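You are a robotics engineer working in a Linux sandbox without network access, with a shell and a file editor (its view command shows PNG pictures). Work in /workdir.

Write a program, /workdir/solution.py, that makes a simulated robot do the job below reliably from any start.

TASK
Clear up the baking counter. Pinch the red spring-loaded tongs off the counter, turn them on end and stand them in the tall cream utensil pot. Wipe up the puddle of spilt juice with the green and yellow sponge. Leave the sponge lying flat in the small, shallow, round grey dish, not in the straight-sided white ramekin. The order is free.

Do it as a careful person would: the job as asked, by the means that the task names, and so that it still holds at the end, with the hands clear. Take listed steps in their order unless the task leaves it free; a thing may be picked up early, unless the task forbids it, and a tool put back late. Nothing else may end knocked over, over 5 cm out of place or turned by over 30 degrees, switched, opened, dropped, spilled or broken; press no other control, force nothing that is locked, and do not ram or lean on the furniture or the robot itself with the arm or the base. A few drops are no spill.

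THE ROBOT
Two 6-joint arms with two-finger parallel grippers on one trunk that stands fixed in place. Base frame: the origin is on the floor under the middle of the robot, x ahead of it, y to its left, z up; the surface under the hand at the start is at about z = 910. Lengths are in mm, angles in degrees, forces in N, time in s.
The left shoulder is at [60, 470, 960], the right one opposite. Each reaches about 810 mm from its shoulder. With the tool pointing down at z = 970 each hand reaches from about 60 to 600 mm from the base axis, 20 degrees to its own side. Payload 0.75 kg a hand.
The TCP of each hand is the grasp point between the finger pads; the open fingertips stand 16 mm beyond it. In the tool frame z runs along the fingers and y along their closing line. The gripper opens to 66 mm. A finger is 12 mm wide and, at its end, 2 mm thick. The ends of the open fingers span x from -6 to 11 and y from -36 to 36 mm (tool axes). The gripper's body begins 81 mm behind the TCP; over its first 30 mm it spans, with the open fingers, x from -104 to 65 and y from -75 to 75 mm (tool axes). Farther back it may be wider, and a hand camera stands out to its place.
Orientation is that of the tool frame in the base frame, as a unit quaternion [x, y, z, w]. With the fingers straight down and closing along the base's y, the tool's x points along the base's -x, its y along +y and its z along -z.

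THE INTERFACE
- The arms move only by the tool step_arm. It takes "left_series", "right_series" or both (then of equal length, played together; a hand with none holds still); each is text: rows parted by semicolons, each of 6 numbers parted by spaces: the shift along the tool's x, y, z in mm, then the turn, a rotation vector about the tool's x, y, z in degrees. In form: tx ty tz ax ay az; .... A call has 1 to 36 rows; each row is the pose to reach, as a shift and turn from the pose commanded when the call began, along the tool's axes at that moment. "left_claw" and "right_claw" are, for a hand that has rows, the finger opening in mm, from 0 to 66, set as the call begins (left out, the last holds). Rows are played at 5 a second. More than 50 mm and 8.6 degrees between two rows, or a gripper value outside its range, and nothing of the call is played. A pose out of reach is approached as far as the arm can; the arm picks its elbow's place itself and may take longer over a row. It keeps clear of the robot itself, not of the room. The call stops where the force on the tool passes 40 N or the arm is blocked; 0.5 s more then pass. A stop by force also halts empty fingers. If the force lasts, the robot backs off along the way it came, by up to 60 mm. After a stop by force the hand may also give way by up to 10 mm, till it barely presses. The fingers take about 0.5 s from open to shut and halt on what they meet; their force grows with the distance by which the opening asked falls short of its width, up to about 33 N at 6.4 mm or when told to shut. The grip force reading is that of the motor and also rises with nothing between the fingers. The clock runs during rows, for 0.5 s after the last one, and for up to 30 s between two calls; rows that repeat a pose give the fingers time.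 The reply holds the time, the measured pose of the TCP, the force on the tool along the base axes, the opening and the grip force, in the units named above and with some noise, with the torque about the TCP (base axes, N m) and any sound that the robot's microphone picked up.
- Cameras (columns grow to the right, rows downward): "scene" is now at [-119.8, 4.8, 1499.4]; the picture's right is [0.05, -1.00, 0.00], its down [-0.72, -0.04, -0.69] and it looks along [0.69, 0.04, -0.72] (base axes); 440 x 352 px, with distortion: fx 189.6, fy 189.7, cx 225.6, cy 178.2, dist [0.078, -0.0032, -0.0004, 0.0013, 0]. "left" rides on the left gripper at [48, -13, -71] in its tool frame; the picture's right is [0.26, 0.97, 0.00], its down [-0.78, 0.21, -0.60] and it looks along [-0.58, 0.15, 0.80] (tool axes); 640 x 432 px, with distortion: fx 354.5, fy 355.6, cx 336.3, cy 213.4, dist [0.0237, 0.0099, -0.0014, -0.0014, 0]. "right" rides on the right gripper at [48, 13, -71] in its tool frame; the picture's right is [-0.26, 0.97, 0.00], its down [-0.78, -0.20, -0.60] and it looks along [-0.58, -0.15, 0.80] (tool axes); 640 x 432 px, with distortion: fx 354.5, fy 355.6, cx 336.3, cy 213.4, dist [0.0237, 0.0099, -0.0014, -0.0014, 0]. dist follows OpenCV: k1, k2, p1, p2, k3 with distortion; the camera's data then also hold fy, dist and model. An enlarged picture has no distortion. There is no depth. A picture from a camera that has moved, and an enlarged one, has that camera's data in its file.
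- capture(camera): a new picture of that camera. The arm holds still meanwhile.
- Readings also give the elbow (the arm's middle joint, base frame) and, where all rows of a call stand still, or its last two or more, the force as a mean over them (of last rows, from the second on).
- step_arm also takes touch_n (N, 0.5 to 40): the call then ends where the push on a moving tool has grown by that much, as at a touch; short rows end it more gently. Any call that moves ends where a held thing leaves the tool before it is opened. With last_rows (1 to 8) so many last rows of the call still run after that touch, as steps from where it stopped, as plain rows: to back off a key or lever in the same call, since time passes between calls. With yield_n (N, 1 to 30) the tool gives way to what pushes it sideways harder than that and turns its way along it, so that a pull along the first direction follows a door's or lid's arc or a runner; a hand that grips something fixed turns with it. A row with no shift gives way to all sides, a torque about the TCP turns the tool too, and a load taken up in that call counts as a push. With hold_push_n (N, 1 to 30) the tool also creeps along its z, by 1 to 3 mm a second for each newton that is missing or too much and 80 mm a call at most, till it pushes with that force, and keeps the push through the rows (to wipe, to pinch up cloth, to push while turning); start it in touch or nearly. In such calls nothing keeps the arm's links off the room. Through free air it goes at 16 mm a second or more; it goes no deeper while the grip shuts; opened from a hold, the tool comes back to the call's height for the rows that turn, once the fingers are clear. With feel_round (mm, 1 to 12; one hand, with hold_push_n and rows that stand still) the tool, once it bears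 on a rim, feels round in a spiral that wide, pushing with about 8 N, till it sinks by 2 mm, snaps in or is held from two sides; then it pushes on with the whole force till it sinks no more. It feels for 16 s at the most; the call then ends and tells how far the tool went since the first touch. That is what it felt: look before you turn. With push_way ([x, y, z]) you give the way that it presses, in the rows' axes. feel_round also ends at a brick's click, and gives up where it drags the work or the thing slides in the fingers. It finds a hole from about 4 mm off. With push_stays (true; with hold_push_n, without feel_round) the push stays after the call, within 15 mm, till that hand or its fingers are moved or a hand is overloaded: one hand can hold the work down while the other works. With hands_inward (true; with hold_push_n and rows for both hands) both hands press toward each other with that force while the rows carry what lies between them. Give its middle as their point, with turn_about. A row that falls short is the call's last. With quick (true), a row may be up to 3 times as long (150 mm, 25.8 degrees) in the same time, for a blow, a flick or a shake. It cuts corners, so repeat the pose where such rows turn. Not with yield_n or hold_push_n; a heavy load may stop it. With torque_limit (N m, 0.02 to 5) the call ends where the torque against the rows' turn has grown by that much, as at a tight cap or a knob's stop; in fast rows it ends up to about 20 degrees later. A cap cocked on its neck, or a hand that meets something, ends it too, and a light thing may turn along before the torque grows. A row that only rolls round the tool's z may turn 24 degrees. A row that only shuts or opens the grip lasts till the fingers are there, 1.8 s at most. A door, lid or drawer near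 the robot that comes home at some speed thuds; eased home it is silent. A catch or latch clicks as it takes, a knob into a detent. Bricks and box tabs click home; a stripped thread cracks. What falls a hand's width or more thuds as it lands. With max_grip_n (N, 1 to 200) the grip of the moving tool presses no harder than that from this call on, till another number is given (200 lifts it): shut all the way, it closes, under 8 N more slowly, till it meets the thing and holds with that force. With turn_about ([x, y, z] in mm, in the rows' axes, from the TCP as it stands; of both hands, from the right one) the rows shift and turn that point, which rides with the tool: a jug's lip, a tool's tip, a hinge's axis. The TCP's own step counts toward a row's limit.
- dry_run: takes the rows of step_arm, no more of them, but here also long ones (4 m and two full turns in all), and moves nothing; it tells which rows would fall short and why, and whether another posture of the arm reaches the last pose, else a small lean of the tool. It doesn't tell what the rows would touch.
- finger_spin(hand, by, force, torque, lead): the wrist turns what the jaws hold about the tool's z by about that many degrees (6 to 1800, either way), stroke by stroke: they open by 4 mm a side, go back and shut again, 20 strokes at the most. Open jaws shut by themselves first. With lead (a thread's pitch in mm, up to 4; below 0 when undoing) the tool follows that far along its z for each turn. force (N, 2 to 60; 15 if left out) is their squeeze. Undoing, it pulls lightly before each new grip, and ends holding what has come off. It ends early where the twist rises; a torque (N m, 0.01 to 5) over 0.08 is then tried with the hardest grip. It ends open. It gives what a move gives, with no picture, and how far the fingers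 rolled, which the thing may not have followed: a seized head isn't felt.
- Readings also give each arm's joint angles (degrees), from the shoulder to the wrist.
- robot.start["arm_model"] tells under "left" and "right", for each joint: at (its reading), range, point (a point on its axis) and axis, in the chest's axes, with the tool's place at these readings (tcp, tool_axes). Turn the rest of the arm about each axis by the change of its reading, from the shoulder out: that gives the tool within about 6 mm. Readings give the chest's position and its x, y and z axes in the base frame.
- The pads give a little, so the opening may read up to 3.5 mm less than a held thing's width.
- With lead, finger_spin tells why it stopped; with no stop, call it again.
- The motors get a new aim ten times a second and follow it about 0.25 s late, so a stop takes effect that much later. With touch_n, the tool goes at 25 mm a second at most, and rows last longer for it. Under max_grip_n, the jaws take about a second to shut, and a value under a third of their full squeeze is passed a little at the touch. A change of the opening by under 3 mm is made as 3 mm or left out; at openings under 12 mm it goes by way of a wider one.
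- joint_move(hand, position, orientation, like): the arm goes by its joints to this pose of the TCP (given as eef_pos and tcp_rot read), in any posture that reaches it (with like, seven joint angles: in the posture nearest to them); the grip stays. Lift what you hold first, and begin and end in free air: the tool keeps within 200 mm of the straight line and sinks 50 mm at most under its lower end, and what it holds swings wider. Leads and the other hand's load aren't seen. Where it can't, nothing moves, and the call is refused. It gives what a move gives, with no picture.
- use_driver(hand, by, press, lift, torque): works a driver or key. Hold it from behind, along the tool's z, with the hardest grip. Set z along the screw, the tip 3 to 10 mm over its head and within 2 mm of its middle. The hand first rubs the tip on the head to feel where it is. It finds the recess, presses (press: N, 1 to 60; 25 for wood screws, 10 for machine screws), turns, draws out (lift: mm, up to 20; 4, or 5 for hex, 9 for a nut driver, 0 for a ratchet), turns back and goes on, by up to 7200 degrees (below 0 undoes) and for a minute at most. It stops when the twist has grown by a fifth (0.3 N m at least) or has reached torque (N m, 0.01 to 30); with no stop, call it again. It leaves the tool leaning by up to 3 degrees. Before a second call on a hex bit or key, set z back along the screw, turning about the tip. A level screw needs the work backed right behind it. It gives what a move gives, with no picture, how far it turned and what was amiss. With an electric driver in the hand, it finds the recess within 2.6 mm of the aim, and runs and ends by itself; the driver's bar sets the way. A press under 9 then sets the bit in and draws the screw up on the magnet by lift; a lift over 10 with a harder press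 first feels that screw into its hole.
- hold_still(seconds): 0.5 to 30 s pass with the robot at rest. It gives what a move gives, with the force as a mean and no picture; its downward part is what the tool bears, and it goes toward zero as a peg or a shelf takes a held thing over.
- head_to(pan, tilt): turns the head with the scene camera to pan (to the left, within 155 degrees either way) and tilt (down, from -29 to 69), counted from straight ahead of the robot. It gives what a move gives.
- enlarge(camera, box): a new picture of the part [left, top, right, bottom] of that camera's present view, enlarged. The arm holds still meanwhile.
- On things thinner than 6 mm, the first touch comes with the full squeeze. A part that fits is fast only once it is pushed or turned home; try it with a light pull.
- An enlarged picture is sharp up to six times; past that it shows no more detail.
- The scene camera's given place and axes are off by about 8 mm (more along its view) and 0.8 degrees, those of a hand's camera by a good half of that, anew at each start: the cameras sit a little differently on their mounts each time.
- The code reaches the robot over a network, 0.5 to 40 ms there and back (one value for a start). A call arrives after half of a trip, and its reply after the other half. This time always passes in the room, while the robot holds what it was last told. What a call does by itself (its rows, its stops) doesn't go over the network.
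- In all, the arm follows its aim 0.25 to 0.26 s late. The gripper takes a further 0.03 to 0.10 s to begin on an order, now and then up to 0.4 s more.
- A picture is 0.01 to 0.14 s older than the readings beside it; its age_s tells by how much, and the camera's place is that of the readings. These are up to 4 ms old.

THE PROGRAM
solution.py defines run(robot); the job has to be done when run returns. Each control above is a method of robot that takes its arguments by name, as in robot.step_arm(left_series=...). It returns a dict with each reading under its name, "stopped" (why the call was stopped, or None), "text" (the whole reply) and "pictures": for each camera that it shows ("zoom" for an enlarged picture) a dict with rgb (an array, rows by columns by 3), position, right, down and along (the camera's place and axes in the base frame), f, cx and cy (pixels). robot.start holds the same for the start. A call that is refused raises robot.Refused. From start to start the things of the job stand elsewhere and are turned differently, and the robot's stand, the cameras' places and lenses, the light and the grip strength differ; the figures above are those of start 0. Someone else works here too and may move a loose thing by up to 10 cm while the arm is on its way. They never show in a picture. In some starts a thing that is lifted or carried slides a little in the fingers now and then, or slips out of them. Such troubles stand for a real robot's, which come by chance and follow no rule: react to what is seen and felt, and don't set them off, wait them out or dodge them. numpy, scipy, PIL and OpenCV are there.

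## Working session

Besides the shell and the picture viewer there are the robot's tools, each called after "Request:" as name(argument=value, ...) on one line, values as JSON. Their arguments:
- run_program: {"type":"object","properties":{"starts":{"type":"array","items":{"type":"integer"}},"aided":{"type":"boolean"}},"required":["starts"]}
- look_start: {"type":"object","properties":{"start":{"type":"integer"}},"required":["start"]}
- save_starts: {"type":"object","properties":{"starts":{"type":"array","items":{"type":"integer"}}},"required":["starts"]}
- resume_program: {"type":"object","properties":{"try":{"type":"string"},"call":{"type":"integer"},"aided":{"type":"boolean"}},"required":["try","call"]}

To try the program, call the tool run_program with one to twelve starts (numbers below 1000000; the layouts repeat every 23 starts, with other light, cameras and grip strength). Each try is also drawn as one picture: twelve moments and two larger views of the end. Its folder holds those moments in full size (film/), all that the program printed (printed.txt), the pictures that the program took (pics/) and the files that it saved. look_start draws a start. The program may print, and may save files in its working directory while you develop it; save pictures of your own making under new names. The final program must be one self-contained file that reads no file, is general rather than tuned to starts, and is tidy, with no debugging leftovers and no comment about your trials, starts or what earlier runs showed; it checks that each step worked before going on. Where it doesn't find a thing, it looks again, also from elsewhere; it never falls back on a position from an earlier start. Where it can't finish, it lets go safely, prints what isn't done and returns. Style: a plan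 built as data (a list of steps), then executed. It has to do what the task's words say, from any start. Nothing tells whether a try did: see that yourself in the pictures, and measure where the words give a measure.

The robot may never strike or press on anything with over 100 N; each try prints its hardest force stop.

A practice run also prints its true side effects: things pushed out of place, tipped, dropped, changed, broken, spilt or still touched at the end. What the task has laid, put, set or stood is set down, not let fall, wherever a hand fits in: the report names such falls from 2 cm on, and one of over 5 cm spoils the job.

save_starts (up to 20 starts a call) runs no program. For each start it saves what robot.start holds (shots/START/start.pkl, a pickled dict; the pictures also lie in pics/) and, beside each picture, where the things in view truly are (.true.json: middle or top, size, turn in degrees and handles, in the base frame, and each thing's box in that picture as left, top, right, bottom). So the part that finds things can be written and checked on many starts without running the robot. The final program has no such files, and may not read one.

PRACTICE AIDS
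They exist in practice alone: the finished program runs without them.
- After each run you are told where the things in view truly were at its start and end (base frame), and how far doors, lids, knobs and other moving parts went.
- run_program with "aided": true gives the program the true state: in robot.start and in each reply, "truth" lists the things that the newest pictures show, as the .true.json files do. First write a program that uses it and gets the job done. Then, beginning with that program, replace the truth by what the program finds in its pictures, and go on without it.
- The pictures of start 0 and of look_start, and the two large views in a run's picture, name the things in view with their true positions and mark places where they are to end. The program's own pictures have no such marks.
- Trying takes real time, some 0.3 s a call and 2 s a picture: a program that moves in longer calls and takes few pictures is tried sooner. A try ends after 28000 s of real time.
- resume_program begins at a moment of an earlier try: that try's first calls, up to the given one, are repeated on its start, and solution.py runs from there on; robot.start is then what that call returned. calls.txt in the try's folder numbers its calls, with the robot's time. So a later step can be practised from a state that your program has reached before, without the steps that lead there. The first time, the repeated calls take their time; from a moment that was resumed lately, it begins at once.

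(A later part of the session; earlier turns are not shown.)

```bash
cd /workdir; mkdir -p dev view; cat > dev/summ.py <<'E'
import json,glob,pickle
for s in range(40):
    t={}
    for c in ['scene','left','right']:
        for th in json.load(open(f'shots/{s}/pics/000_{c}.true.json'))['things']:
            t.setdefault(th['name'],th)
    d=pickle.load(open(f'shots/{s}/start.pkl','rb'))
    print(s,d['head pan, tilt'],d['left_eef_pos'],d['right_eef_pos'])
    for n in t:
        if n in('tongs','utensil pot','sponge','soap dish') or 'ramek' in n or 'pudd' in n or 'spill' in n:
            th=t[n]; print('    ',n,{k:v for k,v in th.items() if k not in('name','box','tilt')})
    print('     others',[ (n,t[n]['centre'][:2]) for n in t if n not in('tongs','utensil pot','sponge','soap dish')])
E
python3 dev/summ.py | head -150
```

```text
0 [3.1, 46.4] [300.5, 470.2, 1158.0] [300.5, -469.9, 1158.4]
     tongs {'centre': [341.0, 340.0, 925.0], 'size': [269.0, 45.0, 30.0], 'yaw': 94.0, 'foot_top_z': [910.0, 940.0], 'handles': [[357.0, 309.0, 925.0]]}
     utensil pot {'centre': [405.0, 77.0, 975.0], 'size': [110.0, 105.0, 130.0], 'yaw': 98.0, 'foot_top_z': [910.0, 1040.0]}
     sponge {'centre': [500.0, -120.0, 926.0], 'corners': [[530.0, -165.0, 913.0], [530.0, -75.0, 913.0], [470.0, -75.0, 913.0], [470.0, -165.0, 939.0]], 'top_z': 942.0}
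     soap dish {'centre': [331.0, -250.0, 926.0], 'size': [90.0, 86.0, 32.0], 'yaw': -28.0, 'foot_top_z': [910.0, 941.0]}
     others [('egg steamer lid', [476.0, -630.0]), ('egg steamer switch', [377.0, -618.0]), ('egg steamer', [481.0, -630.0]), ('orange half', [625.0, -425.0]), ('stand mixer beater', [710.0, 450.0]), ('mixer bowl', [710.0, 432.0]), ('flat plate', [655.0, -390.0]), ('juice glass', [680.0, -560.0])]
1 [11.4, 55.3] [300.4, 469.9, 1157.6] [300.2, -470.7, 1158.2]
     tongs {'centre': [293.0, 231.0, 925.0], 'size': [269.0, 45.0, 30.0], 'yaw': -125.0, 'foot_top_z': [905.0, 946.0], 'handles': [[299.0, 265.0, 924.0]]}
     utensil pot {'centre': [421.0, 14.0, 975.0], 'size': [110.0, 105.0, 130.0], 'yaw': 68.0, 'foot_top_z': [910.0, 1040.0]}
     sponge {'centre': [450.0, -120.0, 926.0], 'corners': [[480.0, -165.0, 913.0], [480.0, -75.0, 913.0], [420.0, -75.0, 913.0], [420.0, -165.0, 939.0]], 'top_z': 942.0}
     soap dish {'centre': [450.0, -262.0, 926.0], 'size': [90.0, 86.0, 32.0], 'yaw': -106.0, 'foot_top_z': [910.0, 942.0]}
     others [('egg steamer lid', [426.0, -630.0]), ('egg steamer switch', [327.0, -618.0]), ('egg steamer', [431.0, -630.0]), ('orange half', [575.0, -425.0]), ('stand mixer beater', [660.0, 450.0]), ('mixer bowl', [660.0, 432.0]), ('flat plate', [605.0, -390.0]), ('juice glass', [630.0, -560.0]), ('egg', [568.0, -212.0]), ('stand mixer head', [741.0, 450.0])]
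2 [-3.6, 45.8] [300.1, 470.4, 1157.9] [300.3, -470.4, 1158.4]
     tongs {'centre': [431.0, 282.0, 925.0], 'size': [269.0, 45.0, 30.0], 'yaw': 107.0, 'foot_top_z': [910.0, 940.0], 'handles': [[454.0, 256.0, 925.0]]}
     utensil pot {'centre': [388.0, 14.0, 975.0], 'size': [110.0, 105.0, 130.0], 'yaw': -157.0, 'foot_top_z': [910.0, 1040.0]}
     sponge {'centre': [542.0, -131.0, 926.0], 'corners': [[589.0, -158.0, 913.0], [585.0, -98.0, 913.0], [496.0, -104.0, 927.0], [499.0, -164.0, 913.0]], 'top_z': 942.0}
     soap dish {'centre': [417.0, -312.0, 926.0], 'size': [90.0, 86.0, 32.0], 'yaw': 137.0, 'foot_top_z': [910.0, 941.0]}
     others [('egg steamer lid', [526.0, -630.0]), ('egg steamer', [531.0, -630.0]), ('orange half', [675.0, -425.0])]
3 [10.5, 50.7] [300.7, 470.2, 1157.6] [300.5, -470.5, 1158.5]
     tongs {'centre': [420.0, 325.0, 925.0], 'size': [269.0, 45.0, 30.0], 'yaw': -116.0, 'foot_top_z': [910.0, 940.0], 'handles': [[421.0, 360.0, 925.0]]}
     utensil pot {'centre': [394.0, 48.0, 975.0], 'size': [110.0, 105.0, 130.0], 'yaw': 10.0, 'foot_top_z': [910.0, 1040.0]}
     sponge {'centre': [496.0, -161.0, 926.0], 'corners': [[526.0, -206.0, 913.0], [526.0, -116.0, 913.0], [466.0, -116.0, 927.0], [466.0, -206.0, 939.0]], 'top_z': 942.0}
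     soap dish {'centre': [379.0, -270.0, 926.0], 'size': [90.0, 86.0, 32.0], 'yaw': -79.0, 'foot_top_z': [910.0, 941.0]}
     others [('egg steamer lid', [476.0, -580.0]), ('egg steamer switch', [377.0, -568.0]), ('egg steamer', [481.0, -580.0]), ('orange half', [625.0, -375.0]), ('stand mixer beater', [710.0, 500.0]), ('mixer bowl', [710.0, 482.0]), ('juice glass', [680.0, -510.0])]
4 [-3.2, 46.7] [300.2, 470.3, 1157.8] [301.6, -291.2, 1228.5]
     tongs {'centre': [373.0, 159.0, 925.0], 'size': [269.0, 45.0, 30.0], 'yaw': -160.0, 'foot_top_z': [910.0, 940.0], 'handles': [[398.0, 184.0, 925.0]]}
     utensil pot {'centre': [361.0, -32.0, 975.0], 'size': [110.0, 105.0, 130.0], 'yaw': -164.0, 'foot_top_z': [910.0, 1040.0]}
     sponge {'centre': [500.0, -170.0, 926.0], 'corners': [[530.0, -215.0, 913.0], [530.0, -125.0, 913.0], [470.0, -125.0, 913.0], [470.0, -215.0, 939.0]], 'top_z': 942.0}
     soap dish {'centre': [367.0, -333.0, 926.0], 'size': [90.0, 86.0, 32.0], 'yaw': -122.0, 'foot_top_z': [910.0, 941.0]}
     others [('stand mixer beater', [710.0, 400.0]), ('egg', [618.0, -262.0]), ('mixer bowl', [710.0, 382.0])]
5 [7.1, 42.0] [300.2, 470.3, 1158.0] [300.2, -470.0, 1158.3]
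     tongs {'centre': [359.0, 255.0, 925.0], 'size': [269.0, 45.0, 30.0], 'yaw': 115.0, 'foot_top_z': [910.0, 940.0], 'handles': [[386.0, 233.0, 925.0]]}
     utensil pot {'centre': [479.0, 12.0, 975.0], 'size': [110.0, 105.0, 130.0], 'yaw': 175.0, 'foot_top_z': [910.0, 1040.0]}
     sponge {'centre': [484.0, -141.0, 926.0], 'corners': [[515.0, -185.0, 913.0], [513.0, -96.0, 927.0], [453.0, -97.0, 913.0], [455.0, -187.0, 913.0]], 'top_z': 942.0}
     soap dish {'centre': [337.0, -281.0, 926.0], 'size': [90.0, 86.0, 32.0], 'yaw': 160.0, 'foot_top_z': [910.0, 941.0]}
     others [('egg steamer lid', [476.0, -630.0]), ('egg steamer switch', [377.0, -618.0]), ('egg steamer', [481.0, -630.0]), ('orange half', [625.0, -425.0]), ('stand mixer beater', [710.0, 450.0]), ('mixer bowl', [710.0, 432.0]), ('flat plate', [655.0, -390.0]), ('juice glass', [680.0, -560.0])]
6 [-9.0, 43.8] [299.7, 469.8, 1158.4] [260.4, -241.1, 1228.3]
     tongs {'centre': [380.0, 89.0, 925.0], 'size': [269.0, 45.0, 30.0], 'yaw': -163.0, 'foot_top_z': [910.0, 940.0], 'handles': [[406.0, 113.0, 925.0]]}
     utensil pot {'centre': [450.0, -50.0, 975.0], 'size': [110.0, 105.0, 130.0], 'yaw': -90.0, 'foot_top_z': [910.0, 1040.0]}
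     sponge {'centre': [499.0, -182.0, 926.0], 'corners': [[532.0, -140.0, 913.0], [472.0, -135.0, 927.0], [466.0, -225.0, 939.0], [526.0, -229.0, 927.0]], 'top_z': 942.0}
     soap dish {'centre': [411.0, -359.0, 926.0], 'size': [90.0, 86.0, 32.0], 'yaw': 132.0, 'foot_top_z': [910.0, 941.0]}
     others [('stand mixer beater', [710.0, 400.0]), ('mixer bowl', [710.0, 382.0])]
7 [0.1, 35.5] [300.1, 470.2, 1157.9] [300.8, -469.7, 1158.1]
     tongs {'centre': [330.0, 307.0, 925.0], 'size': [269.0, 45.0, 30.0], 'yaw': -90.0, 'foot_top_z': [910.0, 940.0], 'handles': [[315.0, 339.0, 925.0]]}
     utensil pot {'centre': [420.0, 45.0, 975.0], 'size': [110.0, 105.0, 130.0], 'yaw': -104.0, 'foot_top_z': [910.0, 1040.0]}
     sponge {'centre': [437.0, -125.0, 926.0], 'corners': [[469.0, -169.0, 913.0], [465.0, -79.0, 913.0], [405.0, -81.0, 927.0], [409.0, -171.0, 939.0]], 'top_z': 942.0}
     soap dish {'centre': [372.0, -375.0, 926.0], 'size': [90.0, 86.0, 32.0], 'yaw': 160.0, 'foot_top_z': [910.0, 941.0]}
     others [('egg steamer lid', [426.0, -630.0]), ('egg steamer switch', [327.0, -618.0]), ('egg steamer', [431.0, -630.0]), ('orange half', [575.0, -425.0]), ('stand mixer beater', [660.0, 450.0]), ('mixer bowl', [660.0, 432.0]), ('flat plate', [605.0, -390.0]), ('juice glass', [630.0, -560.0]), ('egg', [568.0, -212.0]), ('stand mixer head', [741.0, 450.0])]
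8 [-1.2, 47.1] [300.4, 470.0, 1157.8] [300.5, -470.2, 1158.3]
     tongs {'centre': [402.0, 304.0, 925.0], 'size': [269.0, 45.0, 30.0], 'yaw': -178.0, 'foot_top_z': [910.0, 940.0], 'handles': [[433.0, 320.0, 925.0]]}
     utensil pot {'centre': [460.0, 80.0, 975.0], 'size': [110.0, 105.0, 130.0], 'yaw': 99.0, 'foot_top_z': [910.0, 1040.0]}
     sponge {'centre': [507.0, -166.0, 926.0], 'corners': [[553.0, -138.0, 913.0], [463.0, -135.0, 913.0], [461.0, -194.0, 913.0], [551.0, -198.0, 927.0]], 'top_z': 942.0}
     soap dish {'centre': [452.0, -285.0, 926.0], 'size': [90.0, 86.0, 32.0], 'yaw': -92.0, 'foot_top_z': [910.0, 941.0]}
     others [('egg steamer lid', [476.0, -630.0]), ('egg steamer switch', [377.0, -618.0]), ('egg steamer', [481.0, -630.0]), ('orange half', [625.0, -425.0]), ('stand mixer beater', [710.0, 450.0]), ('mixer bowl', [710.0, 432.0]), ('flat plate', [655.0, -390.0]), ('juice glass', [680.0, -560.0])]
9 [2.7, 51.3] [300.0, 469.6, 1158.1] [300.6, -470.2, 1157.9]
     tongs {'centre': [312.0, 183.0, 925.0], 'size': [269.0, 45.0, 30.0], 'yaw': -144.0, 'foot_top_z': [906.0, 945.0], 'handles': [[329.0, 214.0, 924.0]]}
     utensil pot {'centre': [376.0, 14.0, 975.0], 'size': [110.0, 105.0, 130.0], 'yaw': -89.0, 'foot_top_z': [910.0, 1040.0]}
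     sponge {'centre': [439.0, -106.0, 926.0], 'corners': [[472.0, -149.0, 913.0], [466.0, -59.0, 927.0], [406.0, -63.0, 913.0], [412.0, -153.0, 913.0]], 'top_z': 942.0}
     soap dish {'centre': [384.0, -257.0, 926.0], 'size': [90.0, 86.0, 32.0], 'yaw': -84.0, 'foot_top_z': [910.0, 941.0]}
     others [('egg steamer lid', [426.0, -630.0]), ('egg steamer switch', [327.0, -618.0]), ('egg steamer', [431.0, -630.0]), ('orange half', [575.0, -425.0]), ('stand mixer beater', [660.0, 450.0]), ('mixer bowl', [660.0, 432.0]), ('flat plate', [605.0, -390.0]), ('juice glass', [630.0, -560.0]), ('egg', [568.0, -212.0]), ('stand mixer head', [741.0, 450.0])]
10 [-5.1, 49.4] [300.5, 470.5, 1158.0] [300.5, -470.5, 1158.5]
     tongs {'centre': [492.0, 370.0, 925.0], 'size': [269.0, 45.0, 30.0], 'yaw': 4.0, 'foot_top_z': [910.0, 940.0], 'handles': [[461.0, 353.0, 925.0]]}
     utensil pot {'centre': [482.0, 44.0, 975.0], 'size': [110.0, 105.0, 130.0], 'yaw': 16.0, 'foot_top_z': [910.0, 1040.0]}
     sponge {'centre': [549.0, -139.0, 926.0], 'corners': [[596.0, -165.0, 913.0], [591.0, -105.0, 927.0], [502.0, -113.0, 939.0], [507.0, -173.0, 927.0]], 'top_z': 942.0}
     soap dish {'centre': [450.0, -395.0, 926.0], 'size': [90.0, 86.0, 32.0], 'yaw': -128.0, 'foot_top_z': [910.0, 941.0]}
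     others [('egg steamer switch', [427.0, -618.0]), ('egg steamer lid', [526.0, -630.0]), ('egg steamer', [531.0, -630.0]), ('orange half', [675.0, -425.0])]
11 [5.0, 38.1] [300.3, 470.3, 1158.1] [300.5, -470.1, 1158.8]
     tongs {'centre': [342.0, 331.0, 925.0], 'size': [269.0, 45.0, 30.0], 'yaw': -81.0, 'foot_top_z': [910.0, 940.0], 'handles': [[322.0, 360.0, 925.0]]}
     utensil pot {'centre': [430.0, 5.0, 975.0], 'size': [110.0, 105.0, 130.0], 'yaw': 82.0, 'foot_top_z': [910.0, 1040.0]}
     sponge {'centre': [406.0, -222.0, 926.0], 'corners': [[450.0, -252.0, 913.0], [451.0, -193.0, 927.0], [362.0, -192.0, 939.0], [361.0, -251.0, 913.0]], 'top_z': 942.0}
     soap dish {'centre': [373.0, -324.0, 926.0], 'size': [90.0, 86.0, 32.0], 'yaw': -106.0, 'foot_top_z': [910.0, 941.0]}
     others [('egg steamer lid', [426.0, -630.0]), ('egg steamer switch', [327.0, -618.0]), ('egg steamer', [431.0, -630.0]), ('orange half', [575.0, -425.0]), ('stand mixer beater', [660.0, 450.0]), ('mixer bowl', [660.0, 432.0]), ('flat plate', [605.0, -390.0]), ('juice glass', [630.0, -560.0]), ('egg', [568.0, -212.0]), ('stand mixer head', [741.0, 450.0])]
12 [7.9, 40.2] [300.6, 470.6, 1157.9] [300.6, -470.1, 1158.0]
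     tongs {'centre': [310.0, 276.0, 924.0], 'size': [269.0, 45.0, 30.0], 'yaw': 41.0, 'foot_top_z': [908.0, 941.0], 'handles': [[295.0, 244.0, 924.0]]}
     utensil pot {'centre': [343.0, -12.0, 975.0], 'size': [110.0, 105.0, 130.0], 'yaw': -3.0, 'foot_top_z': [910.0, 1040.0]}
     sponge {'centre': [470.0, -151.0, 926.0], 'corners': [[504.0, -110.0, 927.0], [445.0, -103.0, 913.0], [436.0, -193.0, 913.0], [495.0, -199.0, 913.0]], 'top_z': 942.0}
     soap dish {'centre': [446.0, -268.0, 926.0], 'size': [90.0, 86.0, 32.0], 'yaw': -174.0, 'foot_top_z': [910.0, 942.0]}
     others [('egg steamer lid', [426.0, -630.0]), ('egg steamer switch', [327.0, -618.0]), ('egg steamer', [431.0, -630.0]), ('orange half', [575.0, -425.0]), ('stand mixer beater', [660.0, 450.0]), ('mixer bowl', [660.0, 432.0]), ('flat plate', [605.0, -390.0]), ('juice glass', [630.0, -560.0]), ('egg', [568.0, -212.0]), ('stand mixer head', [741.0, 450.0])]
13 [1.1, 38.0] [300.2, 469.8, 1158.2] [274.8, -223.9, 1227.4]
     tongs {'centre': [465.0, 302.0, 925.0], 'size': [269.0, 45.0, 30.0], 'yaw': 113.0, 'foot_top_z': [910.0, 940.0], 'handles': [[491.0, 278.0, 925.0]]}
     utensil pot {'centre': [463.0, -14.0, 975.0], 'size': [110.0, 105.0, 130.0], 'yaw': -82.0, 'foot_top_z': [910.0, 1040.0]}
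     sponge {'centre': [550.0, -197.0, 926.0], 'corners': [[581.0, -241.0, 927.0], [578.0, -151.0, 939.0], [519.0, -153.0, 913.0], [522.0, -243.0, 913.0]], 'top_z': 942.0}
     soap dish {'centre': [410.0, -344.0, 926.0], 'size': [90.0, 86.0, 32.0], 'yaw': 129.0, 'foot_top_z': [910.0, 941.0]}
     others []
14 [-3.6, 42.3] [300.5, 469.9, 1158.1] [300.9, -470.1, 1158.6]
     tongs {'centre': [385.0, 236.0, 925.0], 'size': [269.0, 45.0, 30.0], 'yaw': 97.0, 'foot_top_z': [910.0, 940.0], 'handles': [[403.0, 206.0, 925.0]]}
     utensil pot {'centre': [408.0, -45.0, 975.0], 'size': [110.0, 105.0, 130.0], 'yaw': 5.0, 'foot_top_z': [910.0, 1040.0]}
     sponge {'centre': [471.0, -189.0, 926.0], 'corners': [[504.0, -146.0, 939.0], [444.0, -142.0, 913.0], [438.0, -232.0, 913.0], [498.0, -236.0, 927.0]], 'top_z': 942.0}
     soap dish {'centre': [395.0, -329.0, 926.0], 'size': [90.0, 86.0, 32.0], 'yaw': -70.0, 'foot_top_z': [910.0, 941.0]}
     others [('egg steamer lid', [426.0, -680.0]), ('egg steamer switch', [327.0, -668.0]), ('egg steamer', [431.0, -680.0]), ('orange half', [575.0, -475.0]), ('stand mixer beater', [660.0, 400.0]), ('flat plate', [605.0, -440.0]), ('mixer bowl', [660.0, 382.0]), ('egg', [568.0, -262.0]), ('juice glass', [630.0, -610.0])]
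15 [1.9, 40.1] [300.6, 469.7, 1157.8] [300.6, -469.8, 1158.4]
     tongs {'centre': [386.0, 321.0, 925.0], 'size': [269.0, 45.0, 30.0], 'yaw': 128.0, 'foot_top_z': [910.0, 940.0], 'handles': [[417.0, 305.0, 925.0]]}
     utensil pot {'centre': [348.0, 105.0, 975.0], 'size': [110.0, 105.0, 130.0], 'yaw': 70.0, 'foot_top_z': [910.0, 1040.0]}
     sponge {'centre': [452.0, -125.0, 926.0], 'corners': [[485.0, -168.0, 913.0], [479.0, -78.0, 927.0], [419.0, -82.0, 913.0], [425.0, -172.0, 913.0]], 'top_z': 942.0}
     soap dish {'centre': [448.0, -339.0, 926.0], 'size': [90.0, 86.0, 32.0], 'yaw': -164.0, 'foot_top_z': [910.0, 941.0]}
     others [('egg steamer lid', [426.0, -580.0]), ('egg steamer switch', [327.0, -568.0]), ('egg steamer', [431.0, -580.0]), ('orange half', [575.0, -375.0]), ('stand mixer beater', [660.0, 500.0]), ('mixer bowl', [660.0, 482.0]), ('juice glass', [630.0, -510.0]), ('flat plate', [605.0, -340.0]), ('stand mixer head', [741.0, 500.0])]
16 [-2.6, 43.7] [300.3, 470.3, 1158.1] [300.4, -470.1, 1158.1]
     tongs {'centre': [371.0, 273.0, 925.0], 'size': [269.0, 45.0, 30.0], 'yaw': -21.0, 'foot_top_z': [910.0, 940.0], 'handles': [[336.0, 271.0, 925.0]]}
     utensil pot {'centre': [377.0, 97.0, 975.0], 'size': [110.0, 105.0, 130.0], 'yaw': -69.0, 'foot_top_z': [910.0, 1040.0]}
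     sponge {'centre': [450.0, -70.0, 926.0], 'corners': [[480.0, -115.0, 913.0], [480.0, -25.0, 913.0], [420.0, -25.0, 913.0], [420.0, -115.0, 939.0]], 'top_z': 942.0}
     soap dish {'centre': [307.0, -319.0, 926.0], 'size': [90.0, 86.0, 32.0], 'yaw': 45.0, 'foot_top_z': [910.0, 941.0]}
     others [('egg steamer lid', [426.0, -580.0]), ('egg steamer switch', [327.0, -568.0]), ('egg steamer', [431.0, -580.0]), ('orange half', [575.0, -375.0]), ('stand mixer beater', [660.0, 500.0]), ('mixer bowl', [660.0, 482.0]), ('juice glass', [630.0, -510.0]), ('flat plate', [605.0, -340.0]), ('stand mixer head', [741.0, 500.0])]
17 [-8.7, 51.6] [300.3, 469.7, 1157.7] [300.6, -470.1, 1158.1]
     tongs {'centre': [353.0, 172.0, 925.0], 'size': [269.0, 45.0, 30.0], 'yaw': 88.0, 'foot_top_z': [910.0, 940.0], 'handles': [[367.0, 139.0, 925.0]]}
     utensil pot {'centre': [449.0, -34.0, 975.0], 'size': [110.0, 105.0, 130.0], 'yaw': 178.0, 'foot_top_z': [910.0, 1040.0]}
     sponge {'centre': [494.0, -198.0, 926.0], 'corners': [[526.0, -154.0, 927.0], [466.0, -152.0, 913.0], [463.0, -242.0, 913.0], [522.0, -244.0, 913.0]], 'top_z': 942.0}
     soap dish {'centre': [420.0, -434.0, 926.0], 'size': [90.0, 86.0, 32.0], 'yaw': 62.0, 'foot_top_z': [910.0, 941.0]}
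     others [('egg steamer lid', [476.0, -680.0]), ('egg steamer switch', [377.0, -668.0]), ('egg steamer', [481.0, -680.0]), ('orange half', [625.0, -475.0]), ('stand mixer beater', [710.0, 400.0]), ('flat plate', [655.0, -440.0]), ('mixer bowl', [710.0, 382.0]), ('egg', [618.0, -262.0])]
18 [7.3, 44.3] [300.2, 470.4, 1158.4] [300.8, -470.4, 1158.4]
     tongs {'centre': [372.0, 312.0, 925.0], 'size': [269.0, 45.0, 30.0], 'yaw': 34.0, 'foot_top_z': [909.0, 940.0], 'handles': [[353.0, 282.0, 924.0]]}
     utensil pot {'centre': [398.0, 69.0, 975.0], 'size': [110.0, 105.0, 130.0], 'yaw': -14.0, 'foot_top_z': [910.0, 1040.0]}
     sponge {'centre': [476.0, -167.0, 926.0], 'corners': [[526.0, -148.0, 927.0], [439.0, -128.0, 939.0], [426.0, -186.0, 913.0], [513.0, -206.0, 913.0]], 'top_z': 942.0}
     soap dish {'centre': [382.0, -276.0, 926.0], 'size': [90.0, 86.0, 32.0], 'yaw': -176.0, 'foot_top_z': [910.0, 941.0]}
     others [('egg steamer lid', [476.0, -580.0]), ('egg steamer switch', [377.0, -568.0]), ('egg steamer', [481.0, -580.0]), ('orange half', [625.0, -375.0]), ('stand mixer beater', [710.0, 500.0]), ('mixer bowl', [710.0, 482.0]), ('juice glass', [680.0, -510.0]), ('flat plate', [655.0, -340.0])]
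19 [8.6, 43.1] [300.1, 470.0, 1157.8] [300.6, -470.0, 1158.3]
     tongs {'centre': [265.0, 361.0, 925.0], 'size': [269.0, 45.0, 30.0], 'yaw': -79.0, 'foot_top_z': [909.0, 940.0], 'handles': [[245.0, 389.0, 925.0]]}
     utensil pot {'centre': [395.0, 90.0, 975.0], 'size': [110.0, 105.0, 130.0], 'yaw': 122.0, 'foot_top_z': [910.0, 1040.0]}
     sponge {'centre': [467.0, -89.0, 926.0], 'corners': [[500.0, -47.0, 913.0], [441.0, -42.0, 927.0], [434.0, -131.0, 939.0], [493.0, -136.0, 927.0]], 'top_z': 942.0}
     soap dish {'centre': [290.0, -241.0, 926.0], 'size': [90.0, 86.0, 32.0], 'yaw': -101.0, 'foot_top_z': [910.0, 941.0]}
     others [('egg steamer lid', [426.0, -580.0]), ('egg steamer switch', [327.0, -568.0]), ('egg steamer', [431.0, -580.0]), ('orange half', [575.0, -375.0]), ('stand mixer beater', [660.0, 500.0]), ('mixer bowl', [660.0, 482.0]), ('juice glass', [630.0, -510.0]), ('flat plate', [605.0, -340.0]), ('stand mixer head', [741.0, 500.0])]
20 [-1.0, 55.7] [300.2, 470.6, 1158.3] [300.3, -469.8, 1158.1]
     tongs {'centre': [400.0, 292.0, 925.0], 'size': [269.0, 45.0, 30.0], 'yaw': 131.0, 'foot_top_z': [910.0, 940.0], 'handles': [[432.0, 277.0, 925.0]]}
     utensil pot {'centre': [344.0, 82.0, 975.0], 'size': [110.0, 105.0, 130.0], 'yaw': 29.0, 'foot_top_z': [910.0, 1040.0]}
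     sponge {'centre': [442.0, -87.0, 926.0], 'corners': [[473.0, -131.0, 913.0], [471.0, -41.0, 913.0], [411.0, -43.0, 913.0], [413.0, -132.0, 927.0]], 'top_z': 942.0}
     soap dish {'centre': [390.0, -310.0, 926.0], 'size': [90.0, 86.0, 32.0], 'yaw': 152.0, 'foot_top_z': [910.0, 941.0]}
     others [('egg steamer lid', [426.0, -580.0]), ('egg steamer switch', [327.0, -568.0]), ('egg steamer', [431.0, -580.0]), ('orange half', [575.0, -375.0]), ('stand mixer beater', [660.0, 500.0]), ('mixer bowl', [660.0, 482.0]), ('juice glass', [630.0, -510.0]), ('flat plate', [605.0, -340.0]), ('stand mixer head', [741.0, 500.0])]
21 [6.4, 40.5] [300.4, 469.8, 1157.9] [300.6, -469.9, 1158.0]
     tongs {'centre': [411.0, 394.0, 925.0], 'size': [269.0, 45.0, 30.0], 'yaw': -167.0, 'foot_top_z': [910.0, 940.0], 'handles': [[439.0, 415.0, 925.0]]}
     utensil pot {'centre': [354.0, 129.0, 975.0], 'size': [110.0, 105.0, 130.0], 'yaw': -115.0, 'foot_top_z': [910.0, 1040.0]}
     sponge {'centre': [493.0, -81.0, 926.0], 'corners': [[527.0, -123.0, 913.0], [518.0, -33.0, 939.0], [459.0, -39.0, 913.0], [468.0, -129.0, 913.0]], 'top_z': 942.0}
     soap dish {'centre': [505.0, -316.0, 926.0], 'size': [90.0, 86.0, 32.0], 'yaw': -166.0, 'foot_top_z': [910.0, 941.0]}
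     others [('egg steamer lid', [476.0, -580.0]), ('egg steamer switch', [377.0, -568.0]), ('egg steamer', [481.0, -580.0]), ('orange half', [625.0, -375.0]), ('stand mixer beater', [710.0, 500.0]), ('mixer bowl', [710.0, 482.0]), ('juice glass', [680.0, -510.0]), ('flat plate', [655.0, -340.0])]
22 [5.1, 40.2] [300.5, 469.5, 1158.0] [300.3, -470.3, 1157.9]
     tongs {'centre': [410.0, 307.0, 925.0], 'size': [269.0, 45.0, 30.0], 'yaw': 62.0, 'foot_top_z': [910.0, 940.0], 'handles': [[408.0, 272.0, 925.0]]}
     utensil pot {'centre': [424.0, 71.0, 975.0], 'size': [110.0, 105.0, 130.0], 'yaw': 175.0, 'foot_top_z': [910.0, 1040.0]}
     sponge {'centre': [450.0, -70.0, 926.0], 'corners': [[480.0, -115.0, 913.0], [480.0, -25.0, 913.0], [420.0, -25.0, 913.0], [420.0, -115.0, 939.0]], 'top_z': 942.0}
     soap dish {'centre': [448.0, -320.0, 926.0], 'size': [90.0, 86.0, 32.0], 'yaw': -166.0, 'foot_top_z': [910.0, 941.0]}
     others [('egg steamer lid', [426.0, -580.0]), ('egg steamer switch', [327.0, -568.0]), ('egg steamer', [431.0, -580.0]), ('orange half', [575.0, -375.0]), ('stand mixer beater', [660.0, 500.0]), ('mixer bowl', [660.0, 482.0]), ('juice glass', [630.0, -510.0]), ('flat plate', [605.0, -340.0]), ('stand mixer head', [741.0, 500.0])]
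23 [3.7, 39.3] [300.5, 470.3, 1158.3] [300.3, -469.8, 1158.6]
     tongs {'centre': [341.0, 340.0, 925.0], 'size': [269.0, 45.0, 30.0], 'yaw': 94.0, 'foot_top_z': [910.0, 940.0], 'handles': [[357.0, 309.0, 925.0]]}
     utensil pot {'centre': [405.0, 77.0, 975.0], 'size': [110.0, 105.0, 130.0], 'yaw': 98.0, 'foot_top_z': [910.0, 1040.0]}
     sponge {'centre': [500.0, -120.0, 926.0], 'corners': [[530.0, -165.0, 913.0], [530.0, -75.0, 913.0], [470.0, -75.0, 913.0], [470.0, -165.0, 939.0]], 'top_z': 942.0}
     soap dish {'centre': [331.0, -250.0, 926.0], 'size': [90.0, 86.0, 32.0], 'yaw': -28.0, 'foot_top_z': [910.0, 941.0]}
     others [('egg steamer lid', [476.0, -630.0]), ('egg steamer switch', [377.0, -618.0]), ('egg steamer', [481.0, -630.0]), ('orange half', [625.0, -425.0]), ('stand mixer beater', [710.0, 450.0]), ('mixer bowl', [710.0, 432.0]), ('flat plate', [655.0, -390.0]), ('juice glass', [680.0, -560.0])]
24 [3.7, 57.6] [300.4, 469.9, 1157.5] [300.4, -470.5, 1158.4]
     tongs {'centre': [293.0, 231.0, 925.0], 'size': [269.0, 45.0, 30.0], 'yaw': -125.0, 'foot_top_z': [905.0, 946.0], 'handles': [[299.0, 265.0, 924.0]]}
     utensil pot {'centre': [421.0, 14.0, 975.0], 'size': [110.0, 105.0, 130.0], 'yaw': 68.0, 'foot_top_z': [910.0, 1040.0]}
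     sponge {'centre': [450.0, -120.0, 926.0], 'corners': [[480.0, -165.0, 913.0], [480.0, -75.0, 913.0], [420.0, -75.0, 913.0], [420.0, -165.0, 939.0]], 'top_z': 942.0}
     soap dish {'centre': [450.0, -262.0, 926.0], 'size': [90.0, 86.0, 32.0], 'yaw': -106.0, 'foot_top_z': [910.0, 942.0]}
     others [('egg steamer lid', [426.0, -630.0]), ('egg steamer switch', [327.0, -618.0]), ('egg steamer', [431.0, -630.0]), ('orange half', [575.0, -425.0]), ('stand mixer beater', [660.0, 450.0]), ('mixer bowl', [660.0, 432.0]), ('flat plate', [605.0, -390.0]), ('juice glass', [630.0, -560.0]), ('egg', [568.0, -212.0]), ('stand mixer head', [741.0, 450.0])]Traceback (most recent call last):
  File "/workdir/dev/summ.py", line 11, in <module>
    th=t[n]; print('    ',n,{k:v for k,v in th.items() if k not in('name','box','tilt')})
             ~~~~~^^^^^^^^^^^^^^^^^^^^^^^^^^^^^^^^^^^^^^^^^^^^^^^^^^^^^^^^^^^^^^^^^^^^^^^
BrokenPipeError: [Errno 32] Broken pipe
```

```bash
cd /workdir; cat > dev/mont.py <<'E'
import sys,cv2,numpy as np
def mont(ims,cols,scale=1.0):
    ims=[cv2.resize(i,None,fx=scale,fy=scale,interpolation=cv2.INTER_CUBIC if scale>1 else cv2.INTER_AREA) for i in ims]
    h=max(i.shape[0] for i in ims);w=max(i.shape[1] for i in ims)
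    rows=(len(ims)+cols-1)//cols
    o=np.zeros((rows*h,cols*w,3),np.uint8)
    for k,i in enumerate(ims):
        o[k//cols*h:k//cols*h+i.shape[0],k%cols*w:k%cols*w+i.shape[1]]=i
    return o
if __name__=='__main__':
    out=sys.argv[1];cols=int(sys.argv[2]);sc=float(sys.argv[3])
    ims=[]
    for f in sys.argv[4:]:
        i=cv2.imread(f); cv2.putText(i,'/'.join(f.split('/')[-3::2]),(3,14),0,0.45,(0,255,255),1); ims.append(i)
    cv2.imwrite(out,mont(ims,cols,sc))
E
python3 dev/mont.py view/m1.png 3 1.4 shots/{0,1,2,3,4,5,6,7,8}/pics/000_scene.png;python3 dev/mont.py view/m2.png 3 1.4 shots/{9,10,11,12,13,14,15,16,17}/pics/000_scene.png; python3 dev/mont.py view/m3.png 3 1.4 shots/{18,19,20,21,22,23,24,25,26}/pics/000_scene.png
```

```text
(no output)
```

View /workdir/view/m1.png

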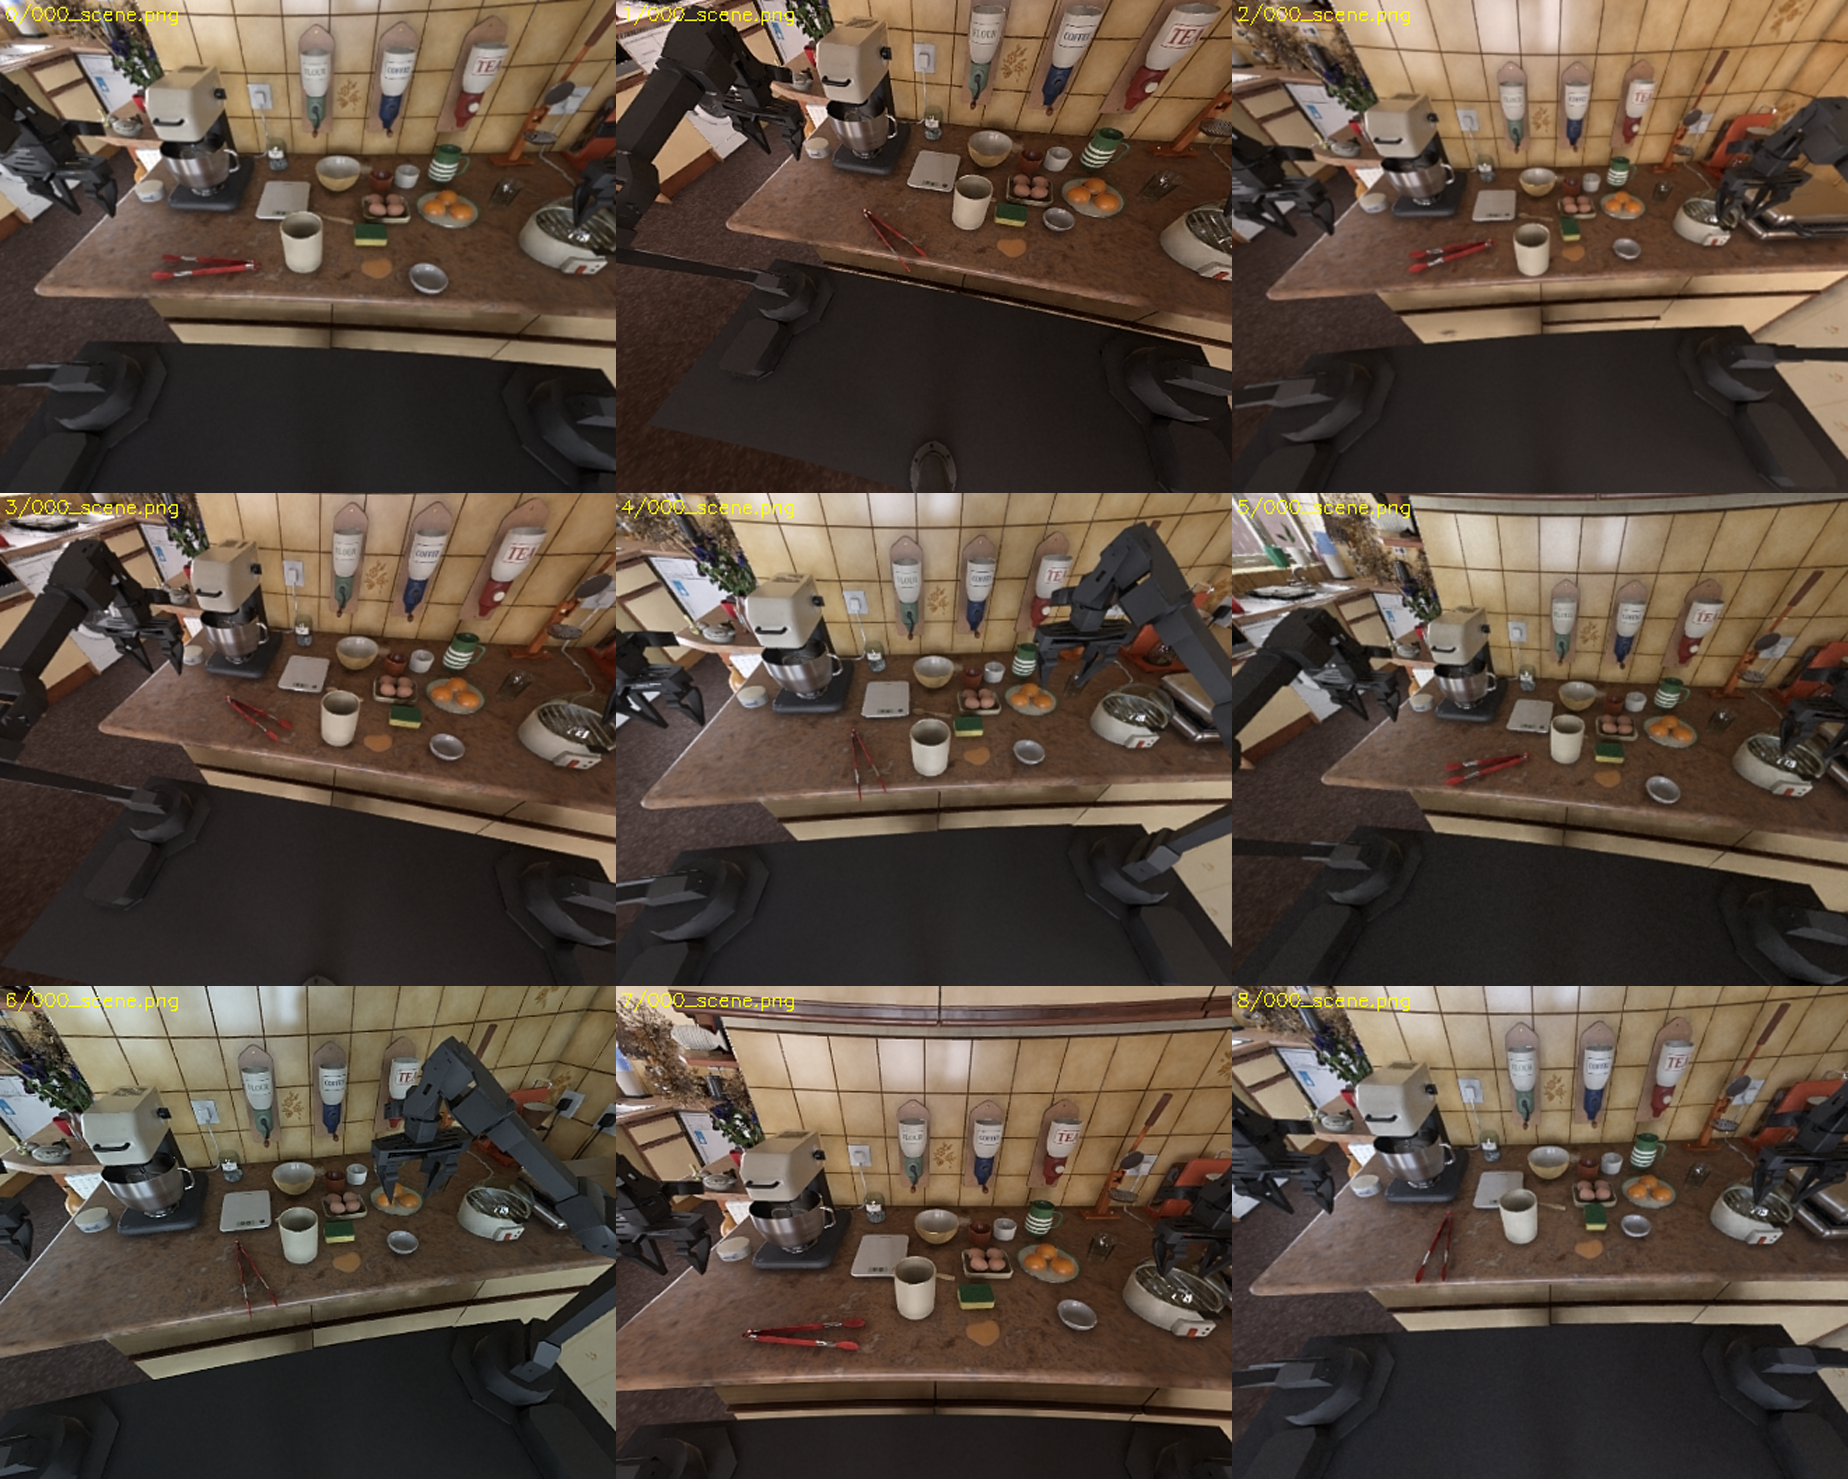

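```bash
cd /workdir; cat > solution.py <<'E'
import numpy as np, pickle
from scipy.spatial.transform import Rotation as Rot
def run(robot):
    s=robot.start
    print([k for k in dir(robot) if not k.startswith('_')])
    T={t['name']:t for t in s['truth']} if isinstance(s['truth'],list) else s['truth']
    print(T.keys())
    for n in ['tongs','utensil pot','sponge','soap dish']:
        print(T[n])
    for box in [[100,160,200,225],[185,135,260,205],[240,150,330,215],[90,110,350,230]]:
        r=robot.enlarge(camera='scene',box=box)
        p=r['pictures']['zoom']
        print({k:(v if k!='rgb' else v.shape) for k,v in p.items()}, r.keys(), r.get('t'))
    r=robot.step_arm(left_series='0 0 20 0 0 0; 0 0 40 0 0 0')
    print(r['text'], r['pictures'].keys())
    r=robot.dry_run(left_series='0 0 20 0 0 0; -600 0 40 0 0 0')
    print(r)
    r=robot.head_to(pan=0,tilt=45)
    print(r['text'], r['pictures'].keys())
    r=robot.hold_still(seconds=0.5)
    print(r['text'], r['pictures'].keys())
    r=robot.capture(camera='left')
    print(r['text'], r['pictures'].keys())
E
```

```text
(no output)
```

Request:
run_program(starts=[0], aided=true)

```text
start 0: the program ran to its end; ended at 3 s after 9 calls; force stops 0; side effects: cubby sponge was laid on the spill, not wiped over it; picture: runs/004_start0/film.png
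truly, at the start (base frame, mm): tongs middle [341.0, 340.0, 925.0], turned 94.0 degrees; utensil pot middle [405.0, 77.0, 975.0], turned 98.0 degrees; sponge middle [500.0, -120.0, 926.0]; soap dish middle [331.0, -250.0, 926.0], turned -28.0 degrees; egg steamer lid middle [476.0, -630.0, 1024.0], turned to -0.0 degrees (shut 0.0, open 95.0); egg steamer switch middle [377.0, -618.0, 937.0], turned to 0.0 degrees (shut 0.0, open 16.0); egg steamer middle [481.0, -630.0, 949.0], turned -90.0 degrees; orange half middle [625.0, -425.0, 931.0], turned -90.0 degrees; stand mixer beater middle [710.0, 450.0, 1041.0], turned to 0.0 degrees (shut 0.0, open 180.0); mixer bowl middle [710.0, 432.0, 1026.0], turned -90.0 degrees; orange half middle [645.0, -345.0, 931.0], turned -90.0 degrees; flat plate middle [655.0, -390.0, 912.0], turned -90.0 degrees; juice glass middle [680.0, -560.0, 953.0], turned -90.0 degrees
truly, at the end (base frame, mm): tongs middle [341.0, 340.0, 925.0], turned 94.0 degrees; utensil pot middle [405.0, 77.0, 975.0], turned 98.0 degrees; sponge middle [500.0, -120.0, 926.0]; soap dish middle [331.0, -250.0, 926.0], turned -28.0 degrees; egg steamer lid middle [476.0, -630.0, 1024.0], turned to -0.0 degrees (shut 0.0, open 95.0); egg steamer switch middle [377.0, -618.0, 937.0], turned to 0.0 degrees (shut 0.0, open 16.0); egg steamer middle [481.0, -630.0, 949.0], turned -90.0 degrees; orange half middle [625.0, -425.0, 931.0], turned -90.0 degrees; stand mixer beater middle [710.0, 450.0, 1041.0], turned to 0.0 degrees (shut 0.0, open 180.0); mixer bowl middle [710.0, 432.0, 1026.0], turned -90.0 degrees; orange half middle [645.0, -345.0, 931.0], turned -90.0 degrees; flat plate middle [655.0, -390.0, 912.0], turned -90.0 degrees; juice glass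 middle [680.0, -560.0, 953.0], turned -90.0 degrees
truly, parts that move: egg steamer lid turns from 0 (shut) to 95 (open) degrees: -0 at the start, -0 to -0 on the way, -0 at the end; egg steamer switch turns from 0 (shut) to 16 (open) degrees: 0 at the start, 0 to 0 on the way, 0 at the end; stand mixer beater turns from 0 (shut) to 180 (open) degrees: 0 at the start, 0 to 0 on the way, 0 at the end
910.0, 988.0]}, {'name': 'orange half', 'centre': [625.0, -425.0, 931.0], 'size': [72.0, 72.0, 33.0], 'yaw': -90.0, 'tilt': 0, 'foot_top_z': [915.0, 948.0]}, {'name': 'stand mixer beater', 'centre': [710.0, 450.0, 1041.0], 'moves': 'turns', 'axis': [0.0, 0.0, 1.0], 'pivot': [710.0, 450.0, 1098.0], 'now': 0.0, 'shut_open': [0.0, 180.0]}, {'name': 'mixer bowl', 'centre': [710.0, 432.0, 1026.0], 'size': [237.0, 200.0, 150.0], 'yaw': -90.0, 'tilt': 0, 'foot_top_z': [950.0, 1101.0], 'handles': [[710.0, 320.0, 1050.0]]}, {'name': 'orange half', 'centre': [645.0, -345.0, 931.0], 'size': [72.0, 72.0, 33.0], 'yaw': -90.0, 'tilt': 0, 'foot_top_z': [915.0, 948.0]}, {'name': 'flat plate', 'centre': [655.0, -390.0, 912.0], 'size': [190.0, 190.0, 5.0], 'yaw': -90.0, 'tilt': 0, 'foot_top_z': [910.0, 915.0]}, {'name': 'juice glass', 'centre': [680.0, -560.0, 953.0], 'size': [72.0, 72.0, 85.0], 'yaw': -90.0, 'tilt': 0, 'foot_top_z': [910.0, 995.0]}], 'pictures': {}}
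t: 2.2
left_eef_pos: [303.7, 469.5, 1116.3]
left_tcp_rot: [0.0, 1.0, 0.0, -0.011]
left_wrist_force: [10.6, 1.3, 7.2]
left_moment: [-0.03, 0.34, -0.04]
left_width: 66.0
left_grip_force: 0.1
left_joint angles: [0.1, -20.0, 0.0, 99.7, 0.0, 101.7, 0.0]
left_elbow: [13.1, 470.1, 1262.2]
right_eef_pos: [300.4, -469.9, 1158.4]
right_tcp_rot: [0.001, 1.0, 0.001, -0.003]
right_wrist_force: [-1.3, 0.0, -1.1]
right_moment: [-0.01, -0.27, -0.03]
right_width: 66.0
right_grip_force: 0.0
right_joint angles: [0.0, -19.3, 0.0, 90.7, 0.1, 108.9, 0.0]
right_elbow: [17.0, -469.9, 1262.8]
chest position: [-0.0, -0.1, 960.1]
chest axes: [[1.0, 0.0, 0.0], [0.0, 1.0, 0.0], [0.0, 0.0, 1.0]]
head pan, tilt: [-0.1, 45.0] dict_keys([])
t: 3.2
left_eef_pos: [303.6, 469.5, 1116.2]
left_tcp_rot: [0.001, 1.0, 0.0, -0.011]
left_wrist_force: [10.0, 1.3, 6.3]
left_mean force: [10.8, 1.24, 7.14]
left_moment: [-0.06, 0.3, -0.01]
left_width: 66.0
left_grip_force: 0.1
left_joint angles: [0.1, -20.0, 0.0, 99.8, 0.0, 101.6, 0.0]
left_elbow: [13.1, 470.1, 1262.2]
right_eef_pos: [300.4, -469.9, 1158.4]
right_tcp_rot: [0.001, 1.0, 0.001, -0.003]
right_wrist_force: [-0.5, 0.8, -0.1]
right_mean force: [-0.58, 0.23, -1.17]
right_moment: [0.0, -0.24, -0.01]
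right_width: 66.0
right_grip_force: 0.0
right_joint angles: [0.0, -19.3, 0.0, 90.7, 0.1, 108.9, 0.0]
right_elbow: [17.0, -469.9, 1262.8]
chest position: [-0.0, -0.1, 960.1]
chest axes: [[1.0, 0.0, 0.0], [0.0, 1.0, 0.0], [0.0, 0.0, 1.0]]
head pan, tilt: [-0.1, 45.0] dict_keys([])
taken dict_keys(['left'])
```

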